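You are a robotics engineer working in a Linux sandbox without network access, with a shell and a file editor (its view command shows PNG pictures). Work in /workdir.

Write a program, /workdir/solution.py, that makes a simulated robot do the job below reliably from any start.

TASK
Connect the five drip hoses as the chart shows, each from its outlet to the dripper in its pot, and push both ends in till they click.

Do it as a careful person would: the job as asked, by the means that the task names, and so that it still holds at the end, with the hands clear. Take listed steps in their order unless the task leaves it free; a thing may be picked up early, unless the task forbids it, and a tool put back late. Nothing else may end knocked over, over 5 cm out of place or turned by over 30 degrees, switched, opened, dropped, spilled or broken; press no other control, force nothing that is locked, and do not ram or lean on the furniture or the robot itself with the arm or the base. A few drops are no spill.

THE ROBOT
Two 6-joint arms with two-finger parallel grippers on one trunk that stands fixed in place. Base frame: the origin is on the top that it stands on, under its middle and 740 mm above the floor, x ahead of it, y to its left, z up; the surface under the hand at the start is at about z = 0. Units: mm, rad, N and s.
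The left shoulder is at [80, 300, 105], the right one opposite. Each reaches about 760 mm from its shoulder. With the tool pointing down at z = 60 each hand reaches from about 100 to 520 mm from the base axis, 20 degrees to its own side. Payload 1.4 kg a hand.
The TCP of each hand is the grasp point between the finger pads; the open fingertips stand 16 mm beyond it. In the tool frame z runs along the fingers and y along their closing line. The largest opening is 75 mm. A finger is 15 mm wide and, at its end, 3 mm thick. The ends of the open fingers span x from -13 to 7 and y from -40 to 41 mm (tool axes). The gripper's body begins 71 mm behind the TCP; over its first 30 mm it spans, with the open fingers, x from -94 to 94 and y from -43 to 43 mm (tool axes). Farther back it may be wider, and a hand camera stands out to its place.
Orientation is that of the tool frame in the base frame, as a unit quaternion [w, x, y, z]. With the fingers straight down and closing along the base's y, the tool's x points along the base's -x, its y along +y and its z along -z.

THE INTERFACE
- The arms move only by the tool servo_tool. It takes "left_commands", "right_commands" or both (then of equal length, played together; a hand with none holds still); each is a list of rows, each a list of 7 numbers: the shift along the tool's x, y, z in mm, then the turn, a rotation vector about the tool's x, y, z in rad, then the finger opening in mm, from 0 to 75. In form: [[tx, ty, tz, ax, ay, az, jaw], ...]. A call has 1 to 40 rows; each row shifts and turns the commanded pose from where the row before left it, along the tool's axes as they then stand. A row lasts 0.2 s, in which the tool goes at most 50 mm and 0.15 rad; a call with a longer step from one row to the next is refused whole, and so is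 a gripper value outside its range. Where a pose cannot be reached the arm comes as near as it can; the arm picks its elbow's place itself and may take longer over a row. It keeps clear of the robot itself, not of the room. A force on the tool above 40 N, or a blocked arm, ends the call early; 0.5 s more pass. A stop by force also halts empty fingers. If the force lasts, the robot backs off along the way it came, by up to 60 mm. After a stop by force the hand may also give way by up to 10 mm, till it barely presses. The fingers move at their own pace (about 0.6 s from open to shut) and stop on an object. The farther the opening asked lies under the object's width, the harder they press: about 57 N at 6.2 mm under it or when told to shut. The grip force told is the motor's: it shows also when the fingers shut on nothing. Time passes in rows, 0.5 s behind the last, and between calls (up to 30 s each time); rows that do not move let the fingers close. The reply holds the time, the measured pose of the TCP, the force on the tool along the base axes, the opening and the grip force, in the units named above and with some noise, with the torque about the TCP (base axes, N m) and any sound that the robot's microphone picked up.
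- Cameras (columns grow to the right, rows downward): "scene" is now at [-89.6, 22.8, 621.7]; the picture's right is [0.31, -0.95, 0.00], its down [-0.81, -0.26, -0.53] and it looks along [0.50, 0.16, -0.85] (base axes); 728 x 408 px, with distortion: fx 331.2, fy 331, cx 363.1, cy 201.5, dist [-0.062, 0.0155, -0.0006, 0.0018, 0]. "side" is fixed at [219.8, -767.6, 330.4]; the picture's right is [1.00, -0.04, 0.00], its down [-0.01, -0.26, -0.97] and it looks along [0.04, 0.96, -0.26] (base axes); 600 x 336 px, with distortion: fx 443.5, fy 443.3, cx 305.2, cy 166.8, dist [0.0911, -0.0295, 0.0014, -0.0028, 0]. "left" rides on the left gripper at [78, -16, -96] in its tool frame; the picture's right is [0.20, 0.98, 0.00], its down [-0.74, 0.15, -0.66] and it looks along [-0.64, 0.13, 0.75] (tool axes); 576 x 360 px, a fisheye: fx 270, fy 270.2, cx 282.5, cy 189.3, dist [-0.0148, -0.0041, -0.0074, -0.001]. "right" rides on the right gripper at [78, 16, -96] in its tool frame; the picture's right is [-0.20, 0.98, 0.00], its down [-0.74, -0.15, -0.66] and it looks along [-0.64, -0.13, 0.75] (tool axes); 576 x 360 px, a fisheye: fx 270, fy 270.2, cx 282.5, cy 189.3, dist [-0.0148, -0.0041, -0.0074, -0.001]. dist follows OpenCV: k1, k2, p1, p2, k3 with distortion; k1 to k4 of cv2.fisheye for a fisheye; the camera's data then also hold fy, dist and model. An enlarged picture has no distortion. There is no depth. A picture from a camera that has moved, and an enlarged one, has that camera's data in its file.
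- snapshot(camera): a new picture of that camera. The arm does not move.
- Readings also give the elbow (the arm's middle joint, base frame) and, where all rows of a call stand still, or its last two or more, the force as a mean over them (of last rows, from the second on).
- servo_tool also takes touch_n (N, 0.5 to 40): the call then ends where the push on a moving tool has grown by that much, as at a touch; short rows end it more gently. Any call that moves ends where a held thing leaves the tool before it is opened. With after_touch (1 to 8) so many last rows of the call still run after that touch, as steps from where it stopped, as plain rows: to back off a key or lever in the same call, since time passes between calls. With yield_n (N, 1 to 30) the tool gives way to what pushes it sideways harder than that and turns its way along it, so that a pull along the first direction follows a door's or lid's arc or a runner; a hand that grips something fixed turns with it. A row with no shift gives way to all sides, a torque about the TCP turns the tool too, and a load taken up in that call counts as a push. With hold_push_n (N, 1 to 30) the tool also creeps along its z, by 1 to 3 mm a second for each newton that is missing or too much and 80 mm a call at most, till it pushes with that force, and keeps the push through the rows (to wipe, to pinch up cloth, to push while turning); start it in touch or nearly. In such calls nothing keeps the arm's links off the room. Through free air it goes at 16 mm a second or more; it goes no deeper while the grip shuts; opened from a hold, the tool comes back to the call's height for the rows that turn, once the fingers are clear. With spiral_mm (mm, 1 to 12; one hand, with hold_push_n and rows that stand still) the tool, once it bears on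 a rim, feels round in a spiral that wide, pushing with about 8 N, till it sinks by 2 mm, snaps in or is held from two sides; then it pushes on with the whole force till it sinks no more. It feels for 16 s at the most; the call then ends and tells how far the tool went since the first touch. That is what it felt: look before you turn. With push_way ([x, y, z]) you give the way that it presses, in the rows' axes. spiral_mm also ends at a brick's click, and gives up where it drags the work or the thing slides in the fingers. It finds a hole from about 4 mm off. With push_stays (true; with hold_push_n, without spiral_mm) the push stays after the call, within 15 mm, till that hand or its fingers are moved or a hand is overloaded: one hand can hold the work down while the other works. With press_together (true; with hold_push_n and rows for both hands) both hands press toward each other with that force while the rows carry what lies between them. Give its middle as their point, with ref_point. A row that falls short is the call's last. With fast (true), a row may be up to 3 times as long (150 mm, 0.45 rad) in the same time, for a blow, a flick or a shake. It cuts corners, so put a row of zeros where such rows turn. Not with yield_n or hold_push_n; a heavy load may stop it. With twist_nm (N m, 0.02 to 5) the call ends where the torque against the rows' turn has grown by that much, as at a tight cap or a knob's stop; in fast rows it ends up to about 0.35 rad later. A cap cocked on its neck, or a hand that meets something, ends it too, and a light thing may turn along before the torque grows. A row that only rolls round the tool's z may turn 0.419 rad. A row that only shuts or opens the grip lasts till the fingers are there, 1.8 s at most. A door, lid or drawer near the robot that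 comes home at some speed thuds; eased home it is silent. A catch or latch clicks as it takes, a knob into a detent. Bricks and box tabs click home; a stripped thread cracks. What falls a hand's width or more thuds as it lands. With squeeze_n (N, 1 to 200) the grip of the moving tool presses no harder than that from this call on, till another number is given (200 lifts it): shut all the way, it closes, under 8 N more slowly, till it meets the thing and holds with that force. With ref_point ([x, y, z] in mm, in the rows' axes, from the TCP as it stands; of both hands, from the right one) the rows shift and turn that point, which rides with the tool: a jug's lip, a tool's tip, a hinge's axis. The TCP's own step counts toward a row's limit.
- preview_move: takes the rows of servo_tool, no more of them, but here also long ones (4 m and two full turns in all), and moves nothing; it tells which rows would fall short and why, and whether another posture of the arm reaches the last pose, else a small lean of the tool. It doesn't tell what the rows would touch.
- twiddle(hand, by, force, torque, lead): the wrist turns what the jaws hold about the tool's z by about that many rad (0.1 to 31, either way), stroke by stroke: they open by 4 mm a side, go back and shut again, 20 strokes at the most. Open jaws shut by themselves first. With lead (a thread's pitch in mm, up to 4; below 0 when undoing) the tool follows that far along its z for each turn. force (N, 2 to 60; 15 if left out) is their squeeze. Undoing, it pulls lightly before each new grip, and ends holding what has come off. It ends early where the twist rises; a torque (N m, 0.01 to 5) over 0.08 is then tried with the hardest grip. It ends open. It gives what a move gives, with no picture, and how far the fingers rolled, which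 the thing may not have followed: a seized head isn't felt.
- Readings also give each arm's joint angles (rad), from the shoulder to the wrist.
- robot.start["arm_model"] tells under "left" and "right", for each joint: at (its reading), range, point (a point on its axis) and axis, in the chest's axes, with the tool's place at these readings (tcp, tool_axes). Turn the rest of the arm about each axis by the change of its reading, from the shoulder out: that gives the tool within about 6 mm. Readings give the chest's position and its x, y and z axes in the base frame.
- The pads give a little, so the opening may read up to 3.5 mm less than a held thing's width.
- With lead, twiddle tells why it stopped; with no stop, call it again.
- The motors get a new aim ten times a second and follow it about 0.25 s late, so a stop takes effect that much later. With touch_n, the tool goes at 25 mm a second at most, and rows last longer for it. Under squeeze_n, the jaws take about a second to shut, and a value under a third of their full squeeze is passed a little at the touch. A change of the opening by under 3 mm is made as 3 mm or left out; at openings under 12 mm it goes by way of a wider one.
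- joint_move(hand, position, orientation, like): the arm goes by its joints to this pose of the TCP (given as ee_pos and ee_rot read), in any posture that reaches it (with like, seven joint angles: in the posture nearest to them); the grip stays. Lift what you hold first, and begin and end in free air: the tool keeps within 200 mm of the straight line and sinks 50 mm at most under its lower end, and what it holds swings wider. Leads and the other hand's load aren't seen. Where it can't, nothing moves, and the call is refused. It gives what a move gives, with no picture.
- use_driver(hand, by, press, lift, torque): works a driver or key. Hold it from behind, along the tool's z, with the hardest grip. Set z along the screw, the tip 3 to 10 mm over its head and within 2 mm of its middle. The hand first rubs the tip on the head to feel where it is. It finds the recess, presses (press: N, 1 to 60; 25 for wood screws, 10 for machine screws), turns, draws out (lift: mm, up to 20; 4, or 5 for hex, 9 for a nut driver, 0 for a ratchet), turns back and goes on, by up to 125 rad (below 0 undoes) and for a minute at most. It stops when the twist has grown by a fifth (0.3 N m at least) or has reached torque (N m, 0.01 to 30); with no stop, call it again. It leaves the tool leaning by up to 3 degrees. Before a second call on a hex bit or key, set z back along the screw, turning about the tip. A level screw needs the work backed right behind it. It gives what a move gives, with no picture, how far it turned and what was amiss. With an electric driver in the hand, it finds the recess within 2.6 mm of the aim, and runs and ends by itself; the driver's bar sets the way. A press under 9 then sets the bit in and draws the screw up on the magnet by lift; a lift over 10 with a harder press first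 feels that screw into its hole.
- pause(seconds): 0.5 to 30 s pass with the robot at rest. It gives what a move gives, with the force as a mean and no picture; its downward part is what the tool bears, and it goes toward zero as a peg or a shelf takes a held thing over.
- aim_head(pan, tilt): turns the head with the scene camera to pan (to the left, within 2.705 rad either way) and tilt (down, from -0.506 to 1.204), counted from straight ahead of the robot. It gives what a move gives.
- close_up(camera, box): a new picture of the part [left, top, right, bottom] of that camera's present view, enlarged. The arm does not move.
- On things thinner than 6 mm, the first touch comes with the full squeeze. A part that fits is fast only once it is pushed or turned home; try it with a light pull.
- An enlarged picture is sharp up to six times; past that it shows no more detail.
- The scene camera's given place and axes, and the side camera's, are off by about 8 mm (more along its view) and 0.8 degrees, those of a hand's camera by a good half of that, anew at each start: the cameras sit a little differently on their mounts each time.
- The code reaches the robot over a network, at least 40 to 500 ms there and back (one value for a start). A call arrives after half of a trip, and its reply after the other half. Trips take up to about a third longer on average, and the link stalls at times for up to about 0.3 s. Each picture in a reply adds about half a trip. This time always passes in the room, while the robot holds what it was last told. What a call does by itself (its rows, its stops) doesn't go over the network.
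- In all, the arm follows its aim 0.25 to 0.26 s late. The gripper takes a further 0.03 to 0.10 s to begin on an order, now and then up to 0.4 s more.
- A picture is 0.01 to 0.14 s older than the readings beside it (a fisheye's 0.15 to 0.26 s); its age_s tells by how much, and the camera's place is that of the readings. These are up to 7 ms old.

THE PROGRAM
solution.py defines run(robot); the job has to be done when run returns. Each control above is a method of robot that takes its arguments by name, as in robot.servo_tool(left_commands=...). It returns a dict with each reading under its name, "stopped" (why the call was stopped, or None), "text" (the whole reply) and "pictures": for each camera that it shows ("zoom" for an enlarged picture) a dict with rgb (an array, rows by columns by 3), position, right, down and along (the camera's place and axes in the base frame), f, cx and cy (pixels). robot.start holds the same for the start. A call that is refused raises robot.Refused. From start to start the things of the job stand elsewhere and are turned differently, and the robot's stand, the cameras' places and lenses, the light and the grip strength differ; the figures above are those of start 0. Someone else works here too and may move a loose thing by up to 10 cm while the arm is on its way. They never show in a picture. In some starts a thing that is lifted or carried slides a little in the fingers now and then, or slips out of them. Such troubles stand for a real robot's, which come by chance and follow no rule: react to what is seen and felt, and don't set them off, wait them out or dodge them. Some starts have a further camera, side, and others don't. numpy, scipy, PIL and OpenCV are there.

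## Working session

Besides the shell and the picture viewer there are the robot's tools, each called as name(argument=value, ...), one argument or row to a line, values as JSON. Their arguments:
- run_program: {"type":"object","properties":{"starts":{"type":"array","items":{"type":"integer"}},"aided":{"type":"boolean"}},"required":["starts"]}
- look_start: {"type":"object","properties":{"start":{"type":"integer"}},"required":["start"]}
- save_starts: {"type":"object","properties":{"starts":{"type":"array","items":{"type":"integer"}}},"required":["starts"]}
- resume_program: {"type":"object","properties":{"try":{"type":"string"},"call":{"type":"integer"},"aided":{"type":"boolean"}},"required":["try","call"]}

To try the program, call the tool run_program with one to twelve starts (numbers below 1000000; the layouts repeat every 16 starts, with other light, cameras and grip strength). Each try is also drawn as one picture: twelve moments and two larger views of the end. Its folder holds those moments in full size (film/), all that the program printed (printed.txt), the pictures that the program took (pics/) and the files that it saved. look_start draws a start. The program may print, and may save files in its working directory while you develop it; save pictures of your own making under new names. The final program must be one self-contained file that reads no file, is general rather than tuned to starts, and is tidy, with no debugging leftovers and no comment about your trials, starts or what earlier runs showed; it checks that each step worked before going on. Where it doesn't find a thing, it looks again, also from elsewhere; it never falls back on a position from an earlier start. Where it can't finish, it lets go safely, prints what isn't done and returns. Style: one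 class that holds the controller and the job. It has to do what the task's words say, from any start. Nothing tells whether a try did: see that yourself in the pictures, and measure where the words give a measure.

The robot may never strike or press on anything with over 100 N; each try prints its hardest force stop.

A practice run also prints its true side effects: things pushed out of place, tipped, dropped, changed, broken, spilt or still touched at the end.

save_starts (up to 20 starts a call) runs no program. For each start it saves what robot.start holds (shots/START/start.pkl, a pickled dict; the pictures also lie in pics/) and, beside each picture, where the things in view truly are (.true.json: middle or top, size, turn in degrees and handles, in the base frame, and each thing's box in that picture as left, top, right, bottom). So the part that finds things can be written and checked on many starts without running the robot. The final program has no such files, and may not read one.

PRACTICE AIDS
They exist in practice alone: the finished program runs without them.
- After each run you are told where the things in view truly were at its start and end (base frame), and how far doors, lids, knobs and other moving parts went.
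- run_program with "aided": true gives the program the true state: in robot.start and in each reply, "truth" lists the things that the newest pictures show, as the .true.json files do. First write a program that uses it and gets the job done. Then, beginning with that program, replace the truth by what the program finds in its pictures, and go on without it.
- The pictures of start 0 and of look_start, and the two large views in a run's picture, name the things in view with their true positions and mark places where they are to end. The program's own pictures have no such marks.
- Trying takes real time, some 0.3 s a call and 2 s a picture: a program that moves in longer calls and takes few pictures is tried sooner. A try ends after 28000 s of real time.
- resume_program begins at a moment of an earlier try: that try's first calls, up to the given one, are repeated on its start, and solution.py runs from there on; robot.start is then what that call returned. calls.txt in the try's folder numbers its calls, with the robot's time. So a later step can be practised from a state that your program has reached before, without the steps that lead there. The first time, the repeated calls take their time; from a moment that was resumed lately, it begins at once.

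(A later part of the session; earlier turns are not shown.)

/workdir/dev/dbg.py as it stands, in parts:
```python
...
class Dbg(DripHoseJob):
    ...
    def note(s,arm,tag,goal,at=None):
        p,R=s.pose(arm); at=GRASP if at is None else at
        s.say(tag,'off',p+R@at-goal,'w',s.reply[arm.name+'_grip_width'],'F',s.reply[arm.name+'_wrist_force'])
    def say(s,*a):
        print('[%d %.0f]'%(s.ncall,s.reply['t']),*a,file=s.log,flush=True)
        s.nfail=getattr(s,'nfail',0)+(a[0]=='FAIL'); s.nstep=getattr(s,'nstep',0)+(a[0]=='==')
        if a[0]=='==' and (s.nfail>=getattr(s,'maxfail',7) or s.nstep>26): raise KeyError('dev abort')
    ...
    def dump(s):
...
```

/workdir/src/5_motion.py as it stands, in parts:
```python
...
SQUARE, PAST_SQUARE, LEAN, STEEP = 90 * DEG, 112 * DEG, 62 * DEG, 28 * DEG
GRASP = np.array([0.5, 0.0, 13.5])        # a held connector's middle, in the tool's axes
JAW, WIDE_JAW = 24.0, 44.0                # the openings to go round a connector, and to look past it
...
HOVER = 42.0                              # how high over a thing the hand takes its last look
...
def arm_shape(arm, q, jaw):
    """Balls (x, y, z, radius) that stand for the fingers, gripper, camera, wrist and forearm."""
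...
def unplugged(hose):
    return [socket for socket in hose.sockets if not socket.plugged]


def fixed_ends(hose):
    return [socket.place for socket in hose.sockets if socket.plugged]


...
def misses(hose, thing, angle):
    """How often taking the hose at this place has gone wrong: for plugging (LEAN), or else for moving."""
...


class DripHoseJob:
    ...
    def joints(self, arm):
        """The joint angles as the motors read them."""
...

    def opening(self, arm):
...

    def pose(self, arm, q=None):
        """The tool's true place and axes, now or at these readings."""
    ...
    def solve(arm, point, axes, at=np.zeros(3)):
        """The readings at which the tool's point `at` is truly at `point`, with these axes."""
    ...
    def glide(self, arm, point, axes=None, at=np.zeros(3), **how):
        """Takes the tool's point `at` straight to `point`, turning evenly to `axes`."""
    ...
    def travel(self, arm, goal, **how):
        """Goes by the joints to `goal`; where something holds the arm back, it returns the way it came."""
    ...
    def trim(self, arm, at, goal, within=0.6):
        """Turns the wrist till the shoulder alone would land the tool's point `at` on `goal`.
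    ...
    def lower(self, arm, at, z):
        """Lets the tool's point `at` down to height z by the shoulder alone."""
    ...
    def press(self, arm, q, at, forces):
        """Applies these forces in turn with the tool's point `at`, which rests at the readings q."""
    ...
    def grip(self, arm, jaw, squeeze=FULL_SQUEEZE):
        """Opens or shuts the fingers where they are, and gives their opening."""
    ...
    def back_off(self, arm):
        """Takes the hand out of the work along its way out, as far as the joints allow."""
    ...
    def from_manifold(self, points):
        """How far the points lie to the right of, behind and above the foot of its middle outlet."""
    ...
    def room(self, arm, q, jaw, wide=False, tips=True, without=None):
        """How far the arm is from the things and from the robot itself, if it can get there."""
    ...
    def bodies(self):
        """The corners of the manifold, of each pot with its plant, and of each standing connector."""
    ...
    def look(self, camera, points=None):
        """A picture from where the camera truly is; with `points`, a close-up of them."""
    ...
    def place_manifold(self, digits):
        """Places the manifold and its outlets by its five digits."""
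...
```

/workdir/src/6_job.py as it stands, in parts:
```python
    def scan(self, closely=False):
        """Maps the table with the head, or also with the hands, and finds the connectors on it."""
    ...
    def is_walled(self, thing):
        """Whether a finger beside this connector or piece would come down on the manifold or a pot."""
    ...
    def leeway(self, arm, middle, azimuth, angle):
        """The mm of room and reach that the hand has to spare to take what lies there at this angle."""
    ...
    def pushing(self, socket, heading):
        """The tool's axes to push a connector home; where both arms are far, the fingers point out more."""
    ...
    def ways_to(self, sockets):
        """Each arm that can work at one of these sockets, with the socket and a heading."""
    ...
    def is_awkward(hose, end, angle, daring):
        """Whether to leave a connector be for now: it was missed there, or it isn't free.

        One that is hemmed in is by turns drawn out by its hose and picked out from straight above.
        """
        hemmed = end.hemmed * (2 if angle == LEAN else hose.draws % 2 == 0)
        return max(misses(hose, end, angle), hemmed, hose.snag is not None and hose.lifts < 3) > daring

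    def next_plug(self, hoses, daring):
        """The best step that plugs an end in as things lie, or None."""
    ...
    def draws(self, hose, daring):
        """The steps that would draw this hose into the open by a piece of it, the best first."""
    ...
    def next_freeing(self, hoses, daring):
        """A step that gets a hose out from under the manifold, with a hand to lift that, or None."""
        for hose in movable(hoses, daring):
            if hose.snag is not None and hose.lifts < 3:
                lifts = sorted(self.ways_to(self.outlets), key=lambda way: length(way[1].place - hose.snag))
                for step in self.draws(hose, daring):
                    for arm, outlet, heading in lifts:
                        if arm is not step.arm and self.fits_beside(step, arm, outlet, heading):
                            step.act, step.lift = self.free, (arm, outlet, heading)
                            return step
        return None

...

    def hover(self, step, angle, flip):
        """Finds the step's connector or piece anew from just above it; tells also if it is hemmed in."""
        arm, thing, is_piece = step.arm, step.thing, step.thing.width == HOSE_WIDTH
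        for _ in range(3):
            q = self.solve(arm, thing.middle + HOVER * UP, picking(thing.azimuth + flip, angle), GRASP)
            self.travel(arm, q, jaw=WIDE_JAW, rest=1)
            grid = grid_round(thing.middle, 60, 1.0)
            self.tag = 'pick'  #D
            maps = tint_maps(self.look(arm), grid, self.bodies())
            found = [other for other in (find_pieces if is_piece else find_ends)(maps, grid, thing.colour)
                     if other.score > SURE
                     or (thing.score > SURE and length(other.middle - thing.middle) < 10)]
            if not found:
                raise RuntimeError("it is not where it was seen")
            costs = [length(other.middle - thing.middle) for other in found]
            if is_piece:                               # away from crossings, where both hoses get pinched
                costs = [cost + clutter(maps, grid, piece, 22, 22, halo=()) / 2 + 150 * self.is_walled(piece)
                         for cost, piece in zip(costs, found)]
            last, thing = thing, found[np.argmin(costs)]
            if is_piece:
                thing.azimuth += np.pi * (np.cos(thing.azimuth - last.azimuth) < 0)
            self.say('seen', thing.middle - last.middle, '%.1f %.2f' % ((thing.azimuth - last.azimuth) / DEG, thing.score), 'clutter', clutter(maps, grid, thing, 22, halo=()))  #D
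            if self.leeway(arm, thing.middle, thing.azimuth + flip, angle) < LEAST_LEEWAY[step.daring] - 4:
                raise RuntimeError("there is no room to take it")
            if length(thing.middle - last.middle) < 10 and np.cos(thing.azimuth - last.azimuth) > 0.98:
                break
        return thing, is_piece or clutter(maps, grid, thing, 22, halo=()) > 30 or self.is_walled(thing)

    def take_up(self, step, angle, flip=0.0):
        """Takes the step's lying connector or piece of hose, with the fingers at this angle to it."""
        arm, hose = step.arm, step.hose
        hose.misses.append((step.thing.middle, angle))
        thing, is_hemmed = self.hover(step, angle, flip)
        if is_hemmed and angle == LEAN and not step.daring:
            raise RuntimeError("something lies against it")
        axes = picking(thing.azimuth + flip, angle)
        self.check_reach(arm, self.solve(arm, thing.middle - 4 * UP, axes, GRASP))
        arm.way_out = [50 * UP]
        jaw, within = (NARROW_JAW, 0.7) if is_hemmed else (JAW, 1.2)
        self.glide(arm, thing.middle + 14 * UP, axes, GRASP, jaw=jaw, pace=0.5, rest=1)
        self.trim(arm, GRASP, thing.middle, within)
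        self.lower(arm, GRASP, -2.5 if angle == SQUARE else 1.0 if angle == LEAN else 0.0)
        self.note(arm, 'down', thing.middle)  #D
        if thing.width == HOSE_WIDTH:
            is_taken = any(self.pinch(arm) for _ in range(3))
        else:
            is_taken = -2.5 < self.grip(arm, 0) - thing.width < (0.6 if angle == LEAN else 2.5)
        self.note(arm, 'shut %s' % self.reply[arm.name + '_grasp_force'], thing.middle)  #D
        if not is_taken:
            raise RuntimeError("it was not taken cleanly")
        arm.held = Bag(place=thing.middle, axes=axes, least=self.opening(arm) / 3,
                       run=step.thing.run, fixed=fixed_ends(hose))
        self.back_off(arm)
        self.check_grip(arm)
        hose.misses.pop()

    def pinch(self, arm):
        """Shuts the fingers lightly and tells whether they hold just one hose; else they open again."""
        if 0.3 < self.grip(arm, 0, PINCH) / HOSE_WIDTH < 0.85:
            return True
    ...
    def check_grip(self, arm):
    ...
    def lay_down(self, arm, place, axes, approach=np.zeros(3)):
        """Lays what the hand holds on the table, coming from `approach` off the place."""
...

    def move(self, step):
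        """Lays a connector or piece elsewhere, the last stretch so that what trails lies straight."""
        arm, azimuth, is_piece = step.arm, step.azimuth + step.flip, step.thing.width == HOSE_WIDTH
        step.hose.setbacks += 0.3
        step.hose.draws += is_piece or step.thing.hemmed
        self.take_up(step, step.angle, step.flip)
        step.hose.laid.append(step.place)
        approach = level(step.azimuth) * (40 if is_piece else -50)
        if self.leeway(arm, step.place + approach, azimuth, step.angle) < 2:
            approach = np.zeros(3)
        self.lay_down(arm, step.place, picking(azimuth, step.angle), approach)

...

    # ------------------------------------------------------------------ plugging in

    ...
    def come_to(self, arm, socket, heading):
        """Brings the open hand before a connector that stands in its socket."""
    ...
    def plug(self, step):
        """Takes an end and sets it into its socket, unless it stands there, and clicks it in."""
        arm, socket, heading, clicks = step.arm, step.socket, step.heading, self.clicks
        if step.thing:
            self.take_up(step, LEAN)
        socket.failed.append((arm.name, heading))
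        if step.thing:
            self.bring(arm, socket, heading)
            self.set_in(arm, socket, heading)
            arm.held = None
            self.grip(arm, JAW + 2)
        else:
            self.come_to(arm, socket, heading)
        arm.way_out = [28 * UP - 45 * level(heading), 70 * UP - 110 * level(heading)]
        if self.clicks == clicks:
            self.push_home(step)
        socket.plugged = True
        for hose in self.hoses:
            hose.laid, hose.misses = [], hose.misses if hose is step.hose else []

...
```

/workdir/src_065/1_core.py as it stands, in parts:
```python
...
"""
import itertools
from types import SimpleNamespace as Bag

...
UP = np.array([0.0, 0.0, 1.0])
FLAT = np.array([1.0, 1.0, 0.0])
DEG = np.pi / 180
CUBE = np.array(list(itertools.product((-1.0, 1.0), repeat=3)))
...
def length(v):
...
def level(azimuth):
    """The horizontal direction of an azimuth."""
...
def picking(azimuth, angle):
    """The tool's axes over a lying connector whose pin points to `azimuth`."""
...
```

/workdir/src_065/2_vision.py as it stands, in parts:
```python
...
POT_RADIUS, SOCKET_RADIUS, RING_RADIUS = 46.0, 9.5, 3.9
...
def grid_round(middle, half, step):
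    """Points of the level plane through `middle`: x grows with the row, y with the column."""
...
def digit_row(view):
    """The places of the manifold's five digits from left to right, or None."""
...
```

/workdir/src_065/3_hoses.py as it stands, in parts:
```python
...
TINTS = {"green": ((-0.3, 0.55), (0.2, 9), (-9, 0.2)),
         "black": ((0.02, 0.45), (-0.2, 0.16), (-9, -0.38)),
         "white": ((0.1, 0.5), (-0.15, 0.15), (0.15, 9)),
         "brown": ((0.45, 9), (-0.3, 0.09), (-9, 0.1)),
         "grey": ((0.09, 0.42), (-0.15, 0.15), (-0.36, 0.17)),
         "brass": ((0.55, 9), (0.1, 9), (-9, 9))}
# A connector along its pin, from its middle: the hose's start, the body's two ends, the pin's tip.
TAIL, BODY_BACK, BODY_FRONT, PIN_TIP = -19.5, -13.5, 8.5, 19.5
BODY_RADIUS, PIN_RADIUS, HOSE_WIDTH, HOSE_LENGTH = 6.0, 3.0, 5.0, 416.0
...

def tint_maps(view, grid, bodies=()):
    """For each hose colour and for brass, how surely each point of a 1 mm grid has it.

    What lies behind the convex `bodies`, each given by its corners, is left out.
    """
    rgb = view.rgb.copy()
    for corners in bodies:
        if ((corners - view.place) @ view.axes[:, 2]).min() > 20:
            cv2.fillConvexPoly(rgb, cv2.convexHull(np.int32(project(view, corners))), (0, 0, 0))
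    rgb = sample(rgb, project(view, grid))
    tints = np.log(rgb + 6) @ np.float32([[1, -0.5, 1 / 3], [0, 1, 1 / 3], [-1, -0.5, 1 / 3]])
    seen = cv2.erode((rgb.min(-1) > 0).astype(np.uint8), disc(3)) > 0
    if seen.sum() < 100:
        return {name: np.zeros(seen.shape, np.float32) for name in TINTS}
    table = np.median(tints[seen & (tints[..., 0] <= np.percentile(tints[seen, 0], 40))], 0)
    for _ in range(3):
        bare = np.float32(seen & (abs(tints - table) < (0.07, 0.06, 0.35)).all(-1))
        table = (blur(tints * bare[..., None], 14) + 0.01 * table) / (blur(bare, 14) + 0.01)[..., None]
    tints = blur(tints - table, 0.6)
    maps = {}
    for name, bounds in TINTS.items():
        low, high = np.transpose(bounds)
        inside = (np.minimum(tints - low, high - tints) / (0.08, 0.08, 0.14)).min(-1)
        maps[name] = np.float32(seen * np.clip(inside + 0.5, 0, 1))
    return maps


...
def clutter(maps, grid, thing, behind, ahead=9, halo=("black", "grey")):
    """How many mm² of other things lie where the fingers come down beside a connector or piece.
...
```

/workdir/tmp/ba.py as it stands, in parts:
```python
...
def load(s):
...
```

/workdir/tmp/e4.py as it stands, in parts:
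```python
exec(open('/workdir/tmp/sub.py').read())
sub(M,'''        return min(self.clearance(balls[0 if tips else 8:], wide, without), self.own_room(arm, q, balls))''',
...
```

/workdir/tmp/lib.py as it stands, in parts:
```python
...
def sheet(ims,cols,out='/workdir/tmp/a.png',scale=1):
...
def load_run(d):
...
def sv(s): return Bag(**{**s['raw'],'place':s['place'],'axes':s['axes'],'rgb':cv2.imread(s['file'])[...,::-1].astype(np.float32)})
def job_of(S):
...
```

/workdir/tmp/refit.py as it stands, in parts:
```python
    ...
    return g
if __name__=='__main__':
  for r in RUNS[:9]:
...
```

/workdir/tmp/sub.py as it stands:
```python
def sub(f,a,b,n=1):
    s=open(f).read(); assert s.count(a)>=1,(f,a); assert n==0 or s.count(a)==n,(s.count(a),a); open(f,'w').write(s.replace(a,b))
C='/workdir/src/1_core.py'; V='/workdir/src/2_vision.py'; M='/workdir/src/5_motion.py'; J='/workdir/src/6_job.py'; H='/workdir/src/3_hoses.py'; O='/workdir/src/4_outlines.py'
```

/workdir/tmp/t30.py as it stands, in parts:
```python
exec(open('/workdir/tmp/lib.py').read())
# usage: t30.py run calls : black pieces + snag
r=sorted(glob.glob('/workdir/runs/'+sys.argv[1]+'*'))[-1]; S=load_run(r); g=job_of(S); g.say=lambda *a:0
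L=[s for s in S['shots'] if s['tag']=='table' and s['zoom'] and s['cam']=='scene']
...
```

View /workdir/tmp/a.png

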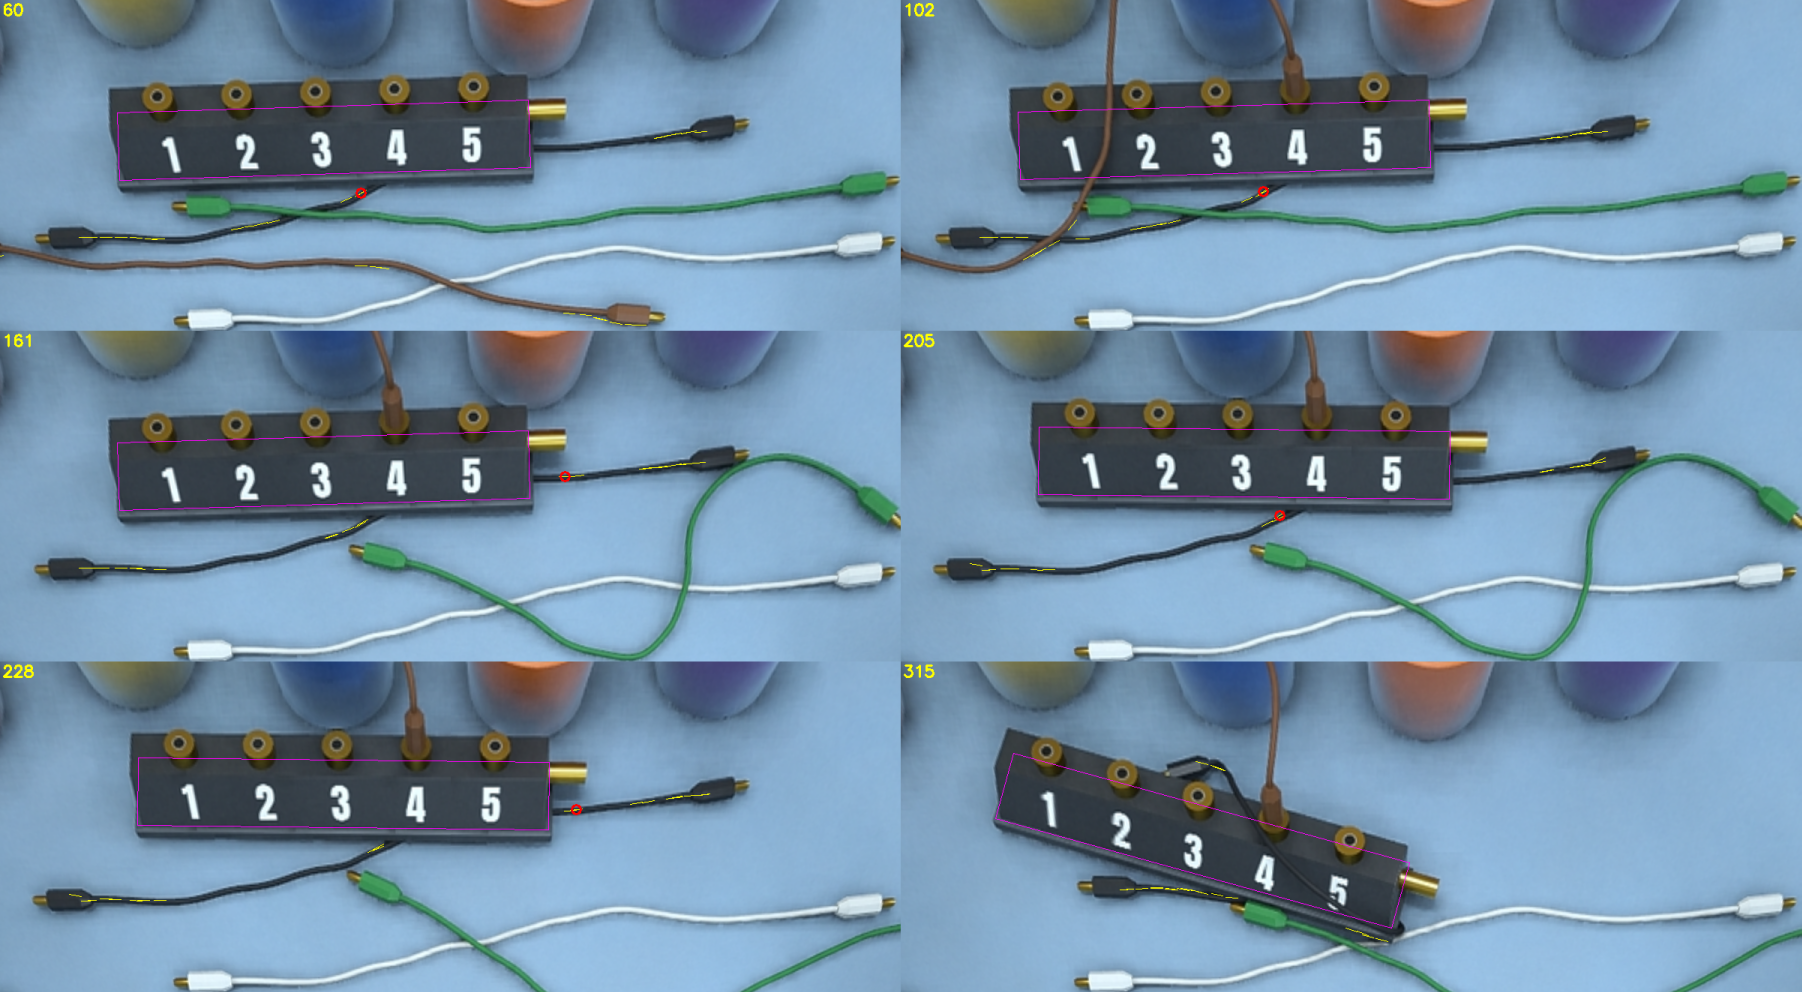

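```bash
cd /workdir; cat > tmp/t31.py <<'E'
exec(open('/workdir/tmp/lib.py').read())
import os
def first_scan(name):
    f='/workdir/tmp/scan_%s.pkl'%name
    r=sorted(glob.glob('/workdir/runs/'+name+'*'))[-1]; S=load_run(r); g=job_of(S); g.say=lambda *a:0
    L=[s for s in S['shots'] if s['tag']=='table' and s['zoom'] and s['cam']=='scene']
    g.place_manifold(digit_row(sv(L[0])))
    views=iter([sv(L[1]),sv(L[2])]); g.look=lambda *a:next(views); g.find_manifold=lambda:0; g.check_sockets=lambda s:0
    for h in g.hoses:
        h.is_clear=False; h.misses=[]; h.laid=[]; h.setbacks=h.lifts=h.draws=0
        for x in h.sockets: x.plugged=x.taken=False; x.failed=[]
    g.scan(); return g
if __name__=='__main__' and len(sys.argv)>1 and sys.argv[1]!='-':
  ims=[]
  for name in sys.argv[1].split(','):
    g=first_scan(name); h=[h for h in g.hoses if h.colour=='black'][0]
    im=cv2.cvtColor(np.uint8(g.maps['black']*200),cv2.COLOR_GRAY2BGR); im=cv2.resize(im,None,fx=2,fy=2)
    px=lambda p:(int((p[1]-g.grid[0,0,1])*2+1),int((p[0]-g.grid[0,0,0])*2+1))
    for p in h.pieces: cv2.line(im,px(p.middle-4*level(p.azimuth)),px(p.middle+4*level(p.azimuth)),(0,0,255),2)
    if h.snag is not None: cv2.circle(im,px(h.snag),8,(0,255,0),2)
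    im=im[340:660,440:1620][::-1,::-1].copy(); cv2.putText(im,name+' %d'%len(h.pieces),(3,20),0,.7,(0,255,255),2); ims.append(im)
  sheet(ims,2,scale=.7)
E
ls -d runs/*_start* | awk -F'start' '$2%16==2' | tail -12; python3 tmp/t31.py 070_start434,070_start418,070_start402,070_start386,063_start370,063_start354,062_start338,062_start322
```

```text
runs/062_start338
runs/063_start354
runs/063_start370
runs/065_start386
runs/066_start386
runs/067_start386
runs/069_start386
runs/070_start386
runs/070_start402
runs/070_start418
runs/070_start434
runs/071_start434
```

View /workdir/tmp/a.png

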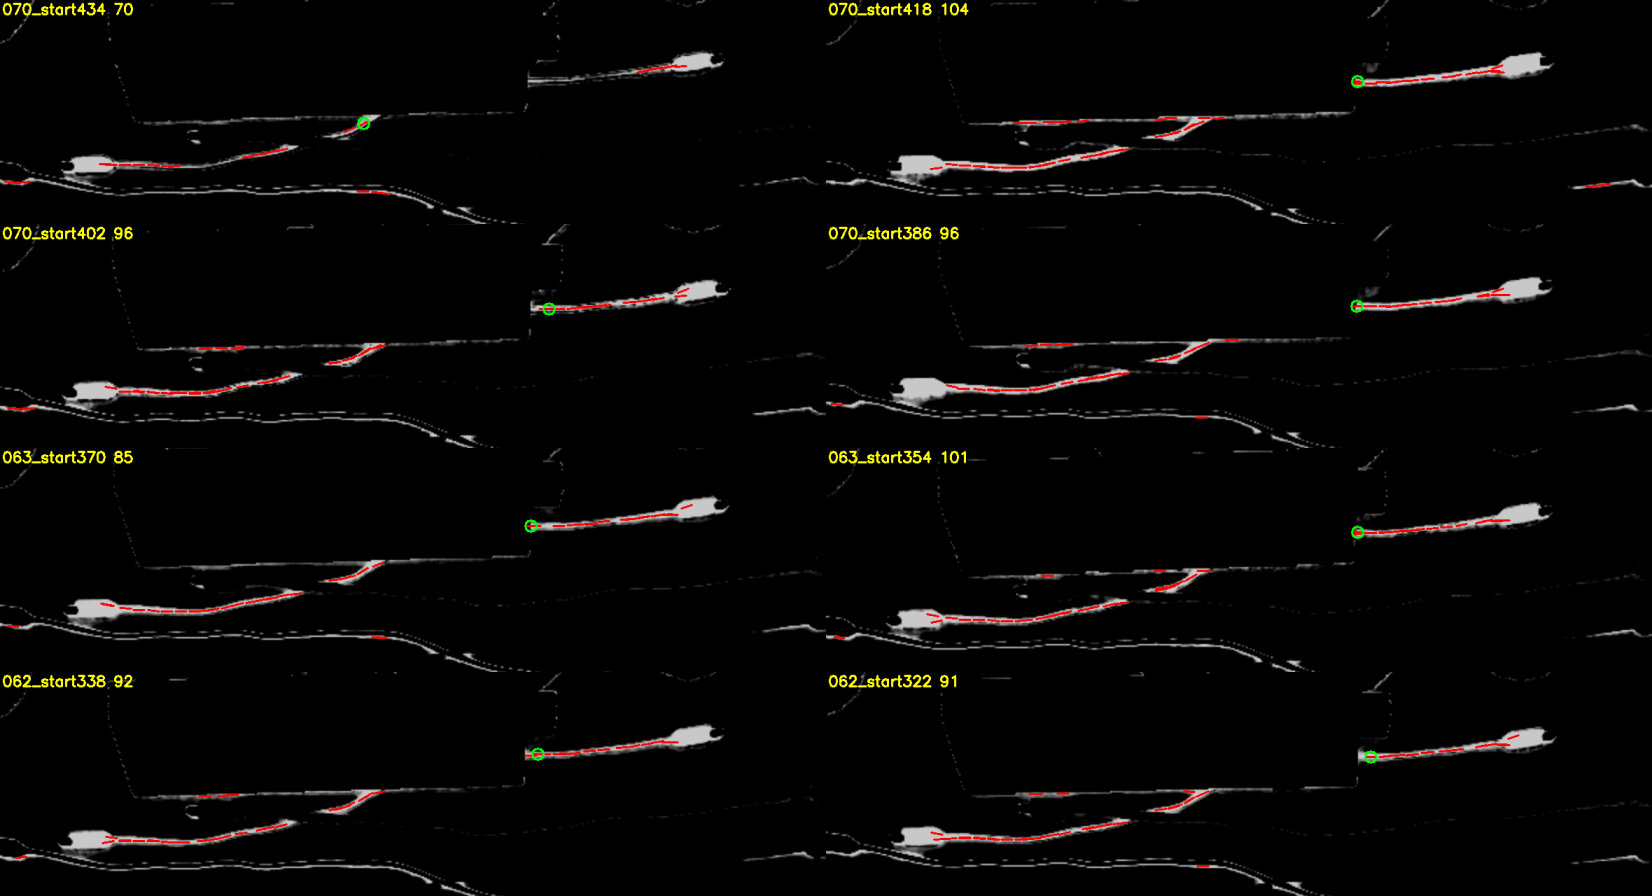

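```bash
cd /workdir; cat > tmp/t32.py <<'E'
sys_argv=None
exec(open('/workdir/tmp/lib.py').read())
src=open('/workdir/src/3_hoses.py').read()
a=src.index('def tint_maps'); b=src.index('    maps = {}')
exec(src[a:b].replace('def tint_maps','def raw_tints')+'    return tints,seen\n')
for name in '070_start434,070_start418,070_start402,070_start386,063_start370'.split(','):
    S=load_run('/workdir/runs/'+name); g=job_of(S)
    L=[s for s in S['shots'] if s['tag']=='table' and s['zoom'] and s['cam']=='scene']
    g.place_manifold(digit_row(sv(L[0])))
    for h in g.hoses:
        for x in h.sockets: x.taken=False
    grid=grid_round(np.array([270,-245.5,6.]),(230,245),1.0); T,seen=raw_tints(sv(L[1]),grid,g.bodies())
    print(name)
    for y in (-75,-95):
        j=int(y-grid[0,0,1]); i0=260+T[260:290,j-3:j+3,2].mean(1).argmin()
        print(T[i0-5:i0+6,j-3:j+3].mean(1).T)
E
python3 tmp/t32.py
```

```text
070_start434
[[-0.02 -0.02  0.01  0.11  0.29  0.33  0.33  0.33  0.34  0.35  0.38]
 [-0.   -0.   -0.   -0.01 -0.02 -0.02 -0.02 -0.03 -0.03 -0.03 -0.03]
 [-0.2  -0.22 -0.54 -1.68 -2.57 -2.74 -2.74 -2.75 -2.78 -2.91 -3.14]]
[[-0.02 -0.02  0.02  0.02 -0.05 -0.11  0.04  0.01 -0.    0.04  0.05]
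 [ 0.    0.    0.    0.    0.01  0.02 -0.    0.    0.01  0.   -0.  ]
 [-0.07 -0.09 -0.1  -0.27 -0.73 -1.19 -1.04 -0.97 -0.65 -0.2   0.02]]
070_start418
[[-0.    0.02  0.08  0.1   0.1   0.1   0.1   0.1   0.1   0.1   0.1 ]
 [-0.01 -0.01 -0.03 -0.04 -0.04 -0.04 -0.04 -0.04 -0.04 -0.04 -0.04]
 [-0.37 -1.06 -2.64 -3.01 -3.02 -3.04 -3.09 -3.1  -3.1  -3.1  -3.1 ]]
[[-0.   -0.    0.01  0.02  0.06  0.13  0.14  0.09  0.04  0.02  0.  ]
 [ 0.01  0.    0.    0.01  0.01  0.    0.01  0.02  0.01 -0.    0.  ]
 [-0.06 -0.08 -0.13 -0.48 -0.96 -1.18 -1.01 -1.06 -0.45 -0.09 -0.03]]
070_start402
[[ 0.22  0.26  0.26  0.26  0.26  0.26  0.26  0.26  0.26  0.26  0.26]
 [-0.01 -0.01 -0.01 -0.01 -0.01 -0.01 -0.01 -0.01 -0.01 -0.01 -0.01]
 [-2.86 -3.19 -3.2  -3.2  -3.2  -3.2  -3.2  -3.2  -3.2  -3.2  -3.2 ]]
[[-0.01  0.    0.03  0.02  0.01  0.1   0.11  0.    0.04  0.04  0.02]
 [ 0.    0.    0.    0.   -0.   -0.02 -0.03 -0.03 -0.01 -0.    0.  ]
 [-0.08 -0.08 -0.14 -0.54 -1.1  -1.13 -1.09 -1.1  -0.37 -0.04 -0.01]]
070_start386
[[-0.    0.02  0.1   0.12  0.12  0.12  0.12  0.12  0.12  0.12  0.12]
 [-0.01 -0.01 -0.01 -0.01 -0.01 -0.01 -0.01 -0.01 -0.01 -0.01 -0.01]
 [-0.34 -0.99 -2.77 -3.21 -3.21 -3.21 -3.22 -3.22 -3.22 -3.22 -3.22]]
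[[-0.02 -0.01  0.    0.02  0.05  0.1   0.11  0.07  0.04  0.03  0.01]
 [ 0.    0.01  0.    0.   -0.   -0.01 -0.01 -0.01 -0.01 -0.    0.  ]
 [-0.1  -0.12 -0.17 -0.43 -0.84 -1.14 -1.05 -0.78 -0.32 -0.04  0.02]]
063_start370
[[-0.01 -0.01 -0.01 -0.    0.05  0.17  0.2   0.2   0.2   0.2   0.2 ]
 [-0.01 -0.01 -0.01 -0.01 -0.01 -0.01 -0.01 -0.01 -0.01 -0.01 -0.01]
 [-0.34 -0.32 -0.32 -0.52 -1.59 -2.92 -3.21 -3.22 -3.22 -3.22 -3.22]]
[[-0.01 -0.    0.01  0.01  0.02  0.07  0.07  0.04  0.04  0.03  0.02]
 [ 0.    0.    0.   -0.   -0.01 -0.01 -0.02 -0.01 -0.   -0.   -0.  ]
 [-0.07 -0.1  -0.18 -0.45 -0.88 -1.01 -1.   -0.8  -0.34 -0.05  0.01]]
```

```bash
cd /workdir; cp -r src src_070; cat > tmp/t33.py <<'E'
sys_argv=None
import sys; out=sys.argv[1]; sys.argv=[sys.argv[0],'-']
exec(open('/workdir/tmp/t31.py').read())
from multiprocessing import Pool
def f(r):
    try: g=first_scan(os.path.basename(r))
    except Exception as e: return r,None
    return r,[(h.colour,h.rank,[(e.middle[:2].round(),round(e.azimuth/DEG),round(float(e.score),2),bool(e.hemmed)) for e in h.ends],None if h.snag is None else h.snag[:2].round(),len(h.pieces)) for h in g.hoses]
R=sorted(glob.glob('runs/05[78]_*')+glob.glob('runs/06[0-35]_*')+glob.glob('runs/070_*'))
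with Pool(4) as p: pickle.dump(dict(p.map(f,R)),open(out,'wb'))
E
nproc; time python3 tmp/t33.py tmp/old.pkl
python3 - <<'E'
exec(open('/workdir/tmp/sub.py').read())
sub(H,'''         "brass": ((0.55, 9), (0.1, 9), (-9, 9))}
''','''         "brass": ((0.55, 9), (0.1, 9), (-9, 9))}
THIN_BLACK = ((-0.25, 0.2), (-0.2, 0.16), (-9, -0.65))    # a thin black thing takes on the table's hue
''')
sub(H,'''    maps = {}
    for name, bounds in TINTS.items():
        low, high = np.transpose(bounds)
        inside = (np.minimum(tints - low, high - tints) / (0.08, 0.08, 0.14)).min(-1)
        maps[name] = np.float32(seen * np.clip(inside + 0.5, 0, 1))
    return maps
''','''
    def within(bounds):
        low, high = np.transpose(bounds)
        inside = (np.minimum(tints - low, high - tints) / (0.08, 0.08, 0.14)).min(-1)
        return np.float32(seen * np.clip(inside + 0.5, 0, 1))

    maps = {name: within(bounds) for name, bounds in TINTS.items()}
    maps["black"] = np.maximum(maps["black"], within(THIN_BLACK))
    return maps
''')
E
python3 tmp/t33.py tmp/new.pkl; python3 - <<'E'
import pickle,numpy as np
a=pickle.load(open('/workdir/tmp/old.pkl','rb')); b=pickle.load(open('/workdir/tmp/new.pkl','rb'))
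for r in a:
    if a[r] is None or b[r] is None: print(r,'none'); continue
    for x,y in zip(a[r],b[r]):
        ex,ey=(sorted(z[2],key=lambda e:e[0][1]) for z in (x,y))
        same=len(ex)==len(ey) and all(np.abs(p[0]-q[0]).max()<3 and abs(p[2]-q[2])<.06 and p[3]==q[3] for p,q in zip(ex,ey)) and abs(x[1]-y[1])<4 and (x[3] is None)==(y[3] is None) and (x[3] is None or np.abs(x[3]-y[3]).max()<25)
        if not same: print(r,x[0],x[1],y[1],[(tuple(e[0]),e[2],e[3]) for e in ex],[(tuple(e[0]),e[2],e[3]) for e in ey],x[3],y[3],x[4],y[4])
E
```

```text
2
runs/057_start262 black 10 0 [((np.float64(337.0), np.float64(-237.0)), 0.87, True), ((np.float64(374.0), np.float64(205.0)), 0.84, False)] [((np.float64(337.0), np.float64(-237.0)), 0.88, True), ((np.float64(373.0), np.float64(205.0)), 0.86, False)] None None 113 116
runs/057_start263 black 178 24 [((np.float64(353.0), np.float64(-306.0)), 0.93, False), ((np.float64(363.0), np.float64(146.0)), 0.95, False)] [((np.float64(353.0), np.float64(-305.0)), 0.98, False), ((np.float64(362.0), np.float64(146.0)), 1.0, False)] None None 76 114
runs/057_start265 black 28 8 [((np.float64(336.0), np.float64(-166.0)), 0.93, False), ((np.float64(361.0), np.float64(287.0)), 0.94, False)] [((np.float64(335.0), np.float64(-166.0)), 1.04, True), ((np.float64(360.0), np.float64(287.0)), 1.0, False)] None None 94 123
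runs/057_start271 black 53 8 [((np.float64(377.0), np.float64(-220.0)), 0.92, False), ((np.float64(348.0), np.float64(230.0)), 1.0, False)] [((np.float64(376.0), np.float64(-220.0)), 0.95, False), ((np.float64(347.0), np.float64(230.0)), 1.03, False)] None None 103 108
runs/060_start310 black 47 0 [((np.float64(336.0), np.float64(-237.0)), 0.86, True), ((np.float64(371.0), np.float64(205.0)), 0.85, False)] [((np.float64(335.0), np.float64(-237.0)), 0.9, True), ((np.float64(370.0), np.float64(205.0)), 0.92, False)] None None 95 134
runs/060_start310 brown 34 34 [((np.float64(303.0), np.float64(-184.0)), 1.06, False), ((np.float64(347.0), np.float64(267.0)), 1.0, False)] [((np.float64(303.0), np.float64(-184.0)), 1.06, True), ((np.float64(347.0), np.float64(267.0)), 1.0, False)] None None 53 53
runs/060_start313 black 8 8 [((np.float64(335.0), np.float64(-165.0)), 1.02, False), ((np.float64(359.0), np.float64(288.0)), 0.97, False)] [((np.float64(335.0), np.float64(-164.0)), 1.05, True), ((np.float64(359.0), np.float64(288.0)), 0.99, False)] None None 119 117
runs/060_start314 black 0 0 [((np.float64(269.0), np.float64(-191.0)), 0.98, False), ((np.float64(245.0), np.float64(261.0)), 1.01, False)] [((np.float64(269.0), np.float64(-191.0)), 1.05, False), ((np.float64(244.0), np.float64(261.0)), 1.04, False)] None None 97 104
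runs/060_start315 black 23 0 [((np.float64(328.0), np.float64(-74.0)), 0.95, True), ((np.float64(367.0), np.float64(377.0)), 0.93, False)] [((np.float64(328.0), np.float64(-74.0)), 0.98, True), ((np.float64(366.0), np.float64(377.0)), 0.95, False)] None None 85 132
runs/070_start400 black 0 0 [((np.float64(306.0), np.float64(-71.0)), 1.01, False), ((np.float64(263.0), np.float64(381.0)), 0.97, False)] [((np.float64(305.0), np.float64(-71.0)), 1.05, True), ((np.float64(262.0), np.float64(381.0)), 1.0, False)] None None 103 106
runs/070_start400 brown 0 0 [((np.float64(300.0), np.float64(-190.0)), 1.03, False), ((np.float64(264.0), np.float64(262.0)), 1.06, False)] [((np.float64(300.0), np.float64(-190.0)), 1.03, False), ((np.float64(264.0), np.float64(262.0)), 1.06, True)] None None 53 53
runs/070_start401 black -1000 -1000 [((np.float64(355.0), np.float64(-215.0)), 0.9, True), ((np.float64(389.0), np.float64(211.0)), 0.96, False)] [((np.float64(354.0), np.float64(-215.0)), 0.92, True), ((np.float64(388.0), np.float64(211.0)), 0.97, False)] [ 370. -101.] [ 378. -180.] 78 104
runs/070_start402 black -1000 -1000 [((np.float64(322.0), np.float64(-184.0)), 0.98, False), ((np.float64(250.0), np.float64(257.0)), 0.91, True)] [((np.float64(322.0), np.float64(-184.0)), 1.04, False), ((np.float64(250.0), np.float64(257.0)), 0.96, True)] [309. -74.] [309. -80.] 96 106
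runs/070_start434 black -1000 -1000 [((np.float64(326.0), np.float64(-181.0)), 0.91, False), ((np.float64(252.0), np.float64(258.0)), 0.87, True)] [((np.float64(325.0), np.float64(-180.0)), 1.01, False), ((np.float64(251.0), np.float64(258.0)), 0.96, True)] [281.  59.] [312. -80.] 70 104
runs/070_start434 brown -2000 0 [((np.float64(200.0), np.float64(-125.0)), 1.09, False), ((np.float64(248.0), np.float64(321.0)), 0.99, False)] [((np.float64(200.0), np.float64(-125.0)), 1.09, False), ((np.float64(248.0), np.float64(321.0)), 0.99, False)] None None 52 52
real	1m24.207s
user	2m41.329s
sys	0m4.785s
```

```bash
cd /workdir; cat > tmp/t34.py <<'E'
import sys; sys.argv=[sys.argv[0],'-']
exec(open('/workdir/tmp/t31.py').read())
ims=[]
for name,col,y in (('057_start265','black',-166),('060_start310','brown',-184),('070_start400','black',-71),('070_start400','brown',262)):
    g=first_scan(name); h=[h for h in g.hoses if h.colour==col][0]; e=min(h.ends,key=lambda e:abs(e.middle[1]-y))
    print(name,col,clutter(g.maps,g.grid,e,22),g.is_walled(e))
    i,j=np.int32(e.middle-g.grid[0,0])[:2]
    im=np.dstack([g.maps['black'],np.max([g.maps[c] for c in ('green','white','grey')],0),g.maps['brown']])[i-40:i+40,j-50:j+50]
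    ims.append(cv2.resize(np.uint8(im*255)[::-1,::-1],None,fx=4,fy=4,interpolation=0))
sheet(ims,4)
E
python3 tmp/t34.py
```

```text
057_start265 black 40.0 False
060_start310 brown 31.0 False
070_start400 black 54.0 False
070_start400 brown 42.0 False
```

View /workdir/tmp/a.png

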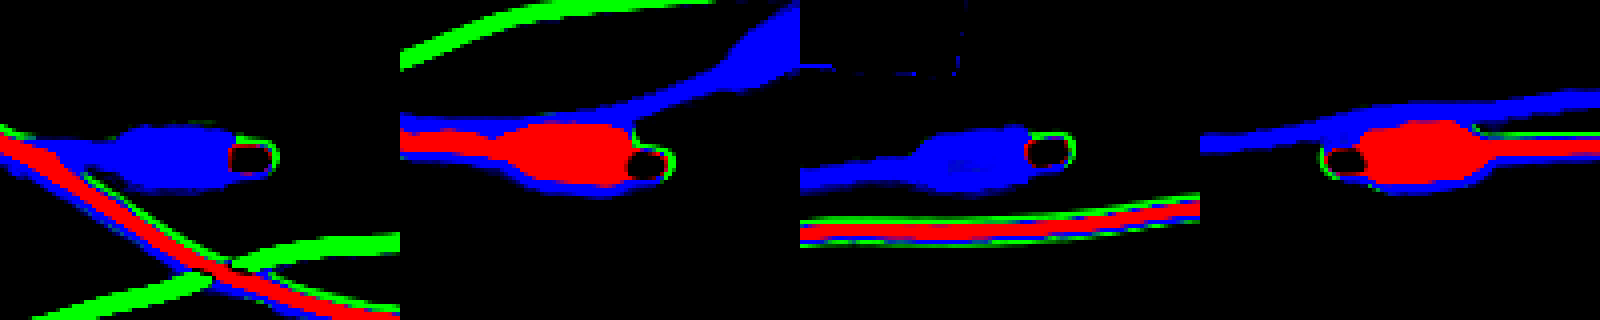

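```bash
cd /workdir; head -22 src/1_core.py; python3 - <<'E'
exec(open('/workdir/tmp/sub.py').read())
sub(J,'''        hemmed = end.hemmed * (2 if angle == LEAN else hose.draws % 2 == 0)
        return max(misses(hose, end, angle), hemmed, hose.snag is not None and hose.lifts < 3) > daring
''','''        hemmed = end.hemmed * (2 if angle == LEAN else hose.draws % 2 == 0)
        snagged = 3 * (hose.snag is not None and hose.lifts < 3)
        return max(misses(hose, end, angle), hemmed, snagged) > daring
''')
sub(J,'''                lifts = sorted(self.ways_to(self.outlets), key=lambda way: length(way[1].place - hose.snag))
                for step in self.draws(hose, daring):
                    for arm, outlet, heading in lifts:
''','''                nearest = sorted(self.outlets, key=lambda outlet: length(outlet.place - hose.snag))
                lifts = self.ways_to(nearest[:2])
                for step in self.draws(hose, daring):
                    for arm, outlet, heading in lifts:
''')
sub(J,'''    def hover(self, step, angle, flip):
''','''    def come_over(self, arm, place, azimuth, angle):
        """Brings the open fingers over a place on the table.

        Where a plugged hose's loop may droop, it would get between them from above.  So there they come
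        from the front, shut and low, and push it aside; and they leave the same way.
        """
        axes, front = picking(azimuth, angle), -70 * self.manifold.axes[:, 1]
        spans = [length((place - fixed_ends(hose)) * FLAT).sum() for hose in self.hoses if not unplugged(hose)]
        self.back_off(arm)
        if min(spans, default=np.inf) > HOSE_LENGTH or any(
                self.leeway(arm, place + part * front, azimuth, angle) < 0 for part in (0.5, 1)):
            self.travel(arm, self.solve(arm, place + HOVER * UP, axes, GRASP), jaw=WIDE_JAW, rest=1)
            return
        self.say('NOTE low', min(spans), self.from_manifold(place))  #D
        self.travel(arm, self.solve(arm, place + front + HOVER * UP, axes, GRASP), jaw=0)
        arm.way_out = [15 * UP, 15 * UP + front, 50 * UP + front]
        for point in (place + front, place):
            self.glide(arm, point + 17 * UP, axes, GRASP, pace=0.5)
        self.grip(arm, np.clip(JAW + 2 * self.room(arm, self.joints(arm), JAW), JAW, WIDE_JAW))

    def hover(self, step, angle, flip):
''')
sub(J,'''            q = self.solve(arm, thing.middle + HOVER * UP, picking(thing.azimuth + flip, angle), GRASP)
            self.travel(arm, q, jaw=WIDE_JAW, rest=1)
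''','''            self.come_over(arm, thing.middle, thing.azimuth + flip, angle)
''')
sub(J,'''    def take_up(self, step, angle, flip=0.0):
        """Takes the step's lying connector or piece of hose, with the fingers at this angle to it."""
''','''    def seize(self, step, angle, flip=0.0):
        """Grips the step's lying connector or piece of hose, with the fingers at this angle to it."""
''')
sub(J,'''        arm.way_out = [50 * UP]
        jaw, within''','''        arm.way_out = arm.way_out or [50 * UP]
        jaw, within''')
sub(J,'''        self.lower(arm, GRASP, -2.5 if angle == SQUARE else 1.0 if angle == LEAN else 0.0)
        self.note(arm, 'down', thing.middle)  #D
        if thing.width == HOSE_WIDTH:
            is_taken = any(self.pinch(arm) for _ in range(3))
        else:
''','''        if thing.width == HOSE_WIDTH:
            is_taken = any(self.pinch(arm, z) for z in (-3.0, -5.5, -8.0))
        else:
            self.lower(arm, GRASP, -2.5 if angle == SQUARE else 1.0 if angle == LEAN else 0.0)
            self.note(arm, 'down', thing.middle)  #D
''')
sub(J,'''        self.back_off(arm)
        self.check_grip(arm)
        hose.misses.pop()

    def pinch(self, arm):
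        """Shuts the fingers lightly and tells whether they hold just one hose; else they open again."""
''','''
    def take_up(self, step):
        """Raises what the hand has gripped; once it has come along, the grip no longer counts as a miss."""
        self.back_off(step.arm)
        self.check_grip(step.arm)
        step.hose.misses.pop()

    def pinch(self, arm, z):
        """Shuts the fingers lightly at this height; tells if they hold just one hose, else opens them."""
        self.lower(arm, GRASP, z)
        self.note(arm, 'down', UP * 6)  #D
''')
a=open(J).read(); i=a.index('    def move(self, step):'); j=a.index('    # ------------------------------------------------------------------ plugging in')
a=a[:i]+'''    def move(self, step, meanwhile=contextlib.nullcontext()):
        """Lays a connector or piece elsewhere, the last stretch so that what trails lies straight."""
        arm, azimuth, is_piece = step.arm, step.azimuth + step.flip, step.thing.width == HOSE_WIDTH
        step.hose.setbacks += 0.3
        step.hose.draws += is_piece or step.thing.hemmed
        approach = level(step.azimuth) * (40 if is_piece else -50)
        if self.leeway(arm, step.place + approach, azimuth, step.angle) < 2:
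            approach = np.zeros(3)
        self.seize(step, step.angle, step.flip)
        with meanwhile:
            self.take_up(step)
            step.hose.laid.append(step.place)
            self.lay_down(arm, step.place, picking(azimuth, step.angle), approach)

    def free(self, step):
        """Draws a hose out from under the manifold while the other hand lifts that by an outlet."""
        arm, outlet, heading = step.lift
        step.hose.lifts += 0.5                         # a try that ends before the lift counts half
        self.come_to(arm, outlet, heading)
        hold = outlet.place - 6 * UP
        self.glide(arm, hold + 16 * UP, self.pushing(outlet, heading), GRASP, pace=0.6, rest=1)
        arm.way_out = [40 * UP, 80 * UP - 80 * level(heading)]
        self.trim(arm, GRASP, hold, 1.2)
        self.lower(arm, GRASP, hold[2])
        self.note(arm, 'hold %s' % outlet.name, hold)  #D
        if self.grip(arm, 0) < SOCKET_RADIUS:
            raise RuntimeError(f"{outlet.name} was missed")
        arm.stay = arm_shape(arm, self.joints(arm), JAW)
        self.move(step, self.lifting(arm, step.hose))

    @contextlib.contextmanager
    def lifting(self, arm, hose):
        """Keeps the manifold lifted off this hose, by the outlet in the hand, and sets it down again."""
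        hose.lifts += 0.5
        resting, (place, axes) = self.joints(arm), self.pose(arm)
        try:
            for force in np.arange(6, 27, 2):
                self.press(arm, self.solve(arm, place + 18 * UP, axes), GRASP, [force * UP])
                self.note(arm, 'lifting %d' % force, place + axes @ GRASP)  #D
                if self.pose(arm)[0][2] > place[2] + 14:
                    break
            if self.pose(arm)[0][2] < place[2] + 10 or self.opening(arm) < SOCKET_RADIUS:
                raise RuntimeError("the manifold could not be lifted")
            self.tag = 'lift'; self.look(self.head, place + (120, 250, 0) * CUBE)  #D
            yield
            self.note(arm, 'drawn', place + axes @ GRASP); self.tag = 'lift'; self.look(self.head, place + (120, 250, 0) * CUBE)  #D
        finally:
            self.press(arm, resting, GRASP, np.outer(np.linspace(force, 0, 8), UP))
            self.note(arm, 'set down', place + axes @ GRASP)  #D

'''+a[j:]
open(J,'w').write(a)
sub(J,'''            self.take_up(step, LEAN)
''','''            self.seize(step, LEAN)
            self.take_up(step)
''')
sub(C,'import itertools\n','import contextlib\nimport itertools\n')
E
cat dev/x8.py; python3 - <<'E'
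exec(open('/workdir/tmp/lib.py').read())
S=pickle.load(open('runs/070_start418/state.pkl','rb'))
for h in S['hoses']: print(h.colour,[s.place for s in h.sockets],sum(length((np.array([267,-12,6])-s.place)*FLAT) for s in h.sockets))
E
```

```text
"""Connects five drip hoses, each from its outlet on the manifold to the dripper in its pot.

The chart is read with the head camera, and the arms and cameras are calibrated on the manifold's
digits and the chart's icons.  Each hose end is then picked up with a leaning hand, set upright
into its socket under the hand camera, gripped again from above and pushed till it clicks.
Lengths are in mm and angles in rad; places are in the base frame unless a name says otherwise.
"""
import itertools
from types import SimpleNamespace as Bag

import cv2
import numpy as np
from scipy.optimize import least_squares
from scipy.sparse import diags
from scipy.sparse.csgraph import dijkstra
from scipy.spatial.transform import Rotation

UP = np.array([0.0, 0.0, 1.0])
FLAT = np.array([1.0, 1.0, 0.0])
DEG = np.pi / 180
CUBE = np.array(list(itertools.product((-1.0, 1.0), repeat=3)))

def run(robot):
    def show(r): return '%.1f/%.0f%s'%(r['right_grip_width'],r['right_grasp_force'],'!' if r.get('stopped') else '')
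    def rows(j,n,**k): return robot.servo_tool(right_commands=[[0]*6+[j]]*n,**k)
    R=Rotation.from_quat(np.roll(robot.start['right_ee_rot'],-1)).as_matrix()
    print('lean',np.degrees(np.arccos(-R[2,2])))
    for down in (0,4):
      if down:
        r=robot.servo_tool(right_commands=[[*(R.T@[0,0,-down]).tolist(),0,0,0,15.5]]+[[0]*6+[15.5]]*2)
        print('down',r['right_ee_pos'],robot.start['right_ee_pos'],r['right_wrist_force'])
      for j,sq in [(0,22),(1.0,22),(1.5,22),(2.0,200)]:
        M=[]
        for i in range(4):
          L=[show(rows(j,5,squeeze_n=sq))]
          for _ in range(2): L.append(show(robot.pause(seconds=0.5)))
          r=rows(15.5,4)
          if r['stopped']: r=rows(15.5,4)
          M.append(L[0] if len({l[:3] for l in L})==1 else '('+' '.join(L)+')')
        print(j,sq,*M)
green [array([335.04, 159.94,  37.25]), array([393.26,  76.07,  89.44])] 338.8537633059368
black [array([332.88, 107.9 ,  38.47]), array([368.63, 341.56,  89.09])] 504.6868325934395
white [array([330.78,  56.65,  38.4 ]), array([ 399.11, -176.92,   90.45])] 305.01123796741405
brown [array([329.77,   6.79,  37.95]), array([408.54, 210.53,  88.69])] 329.25241270643204
grey [array([327.45, -43.11,  37.78]), array([384.61, -55.31,  90.88])] 193.31272780587454
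```

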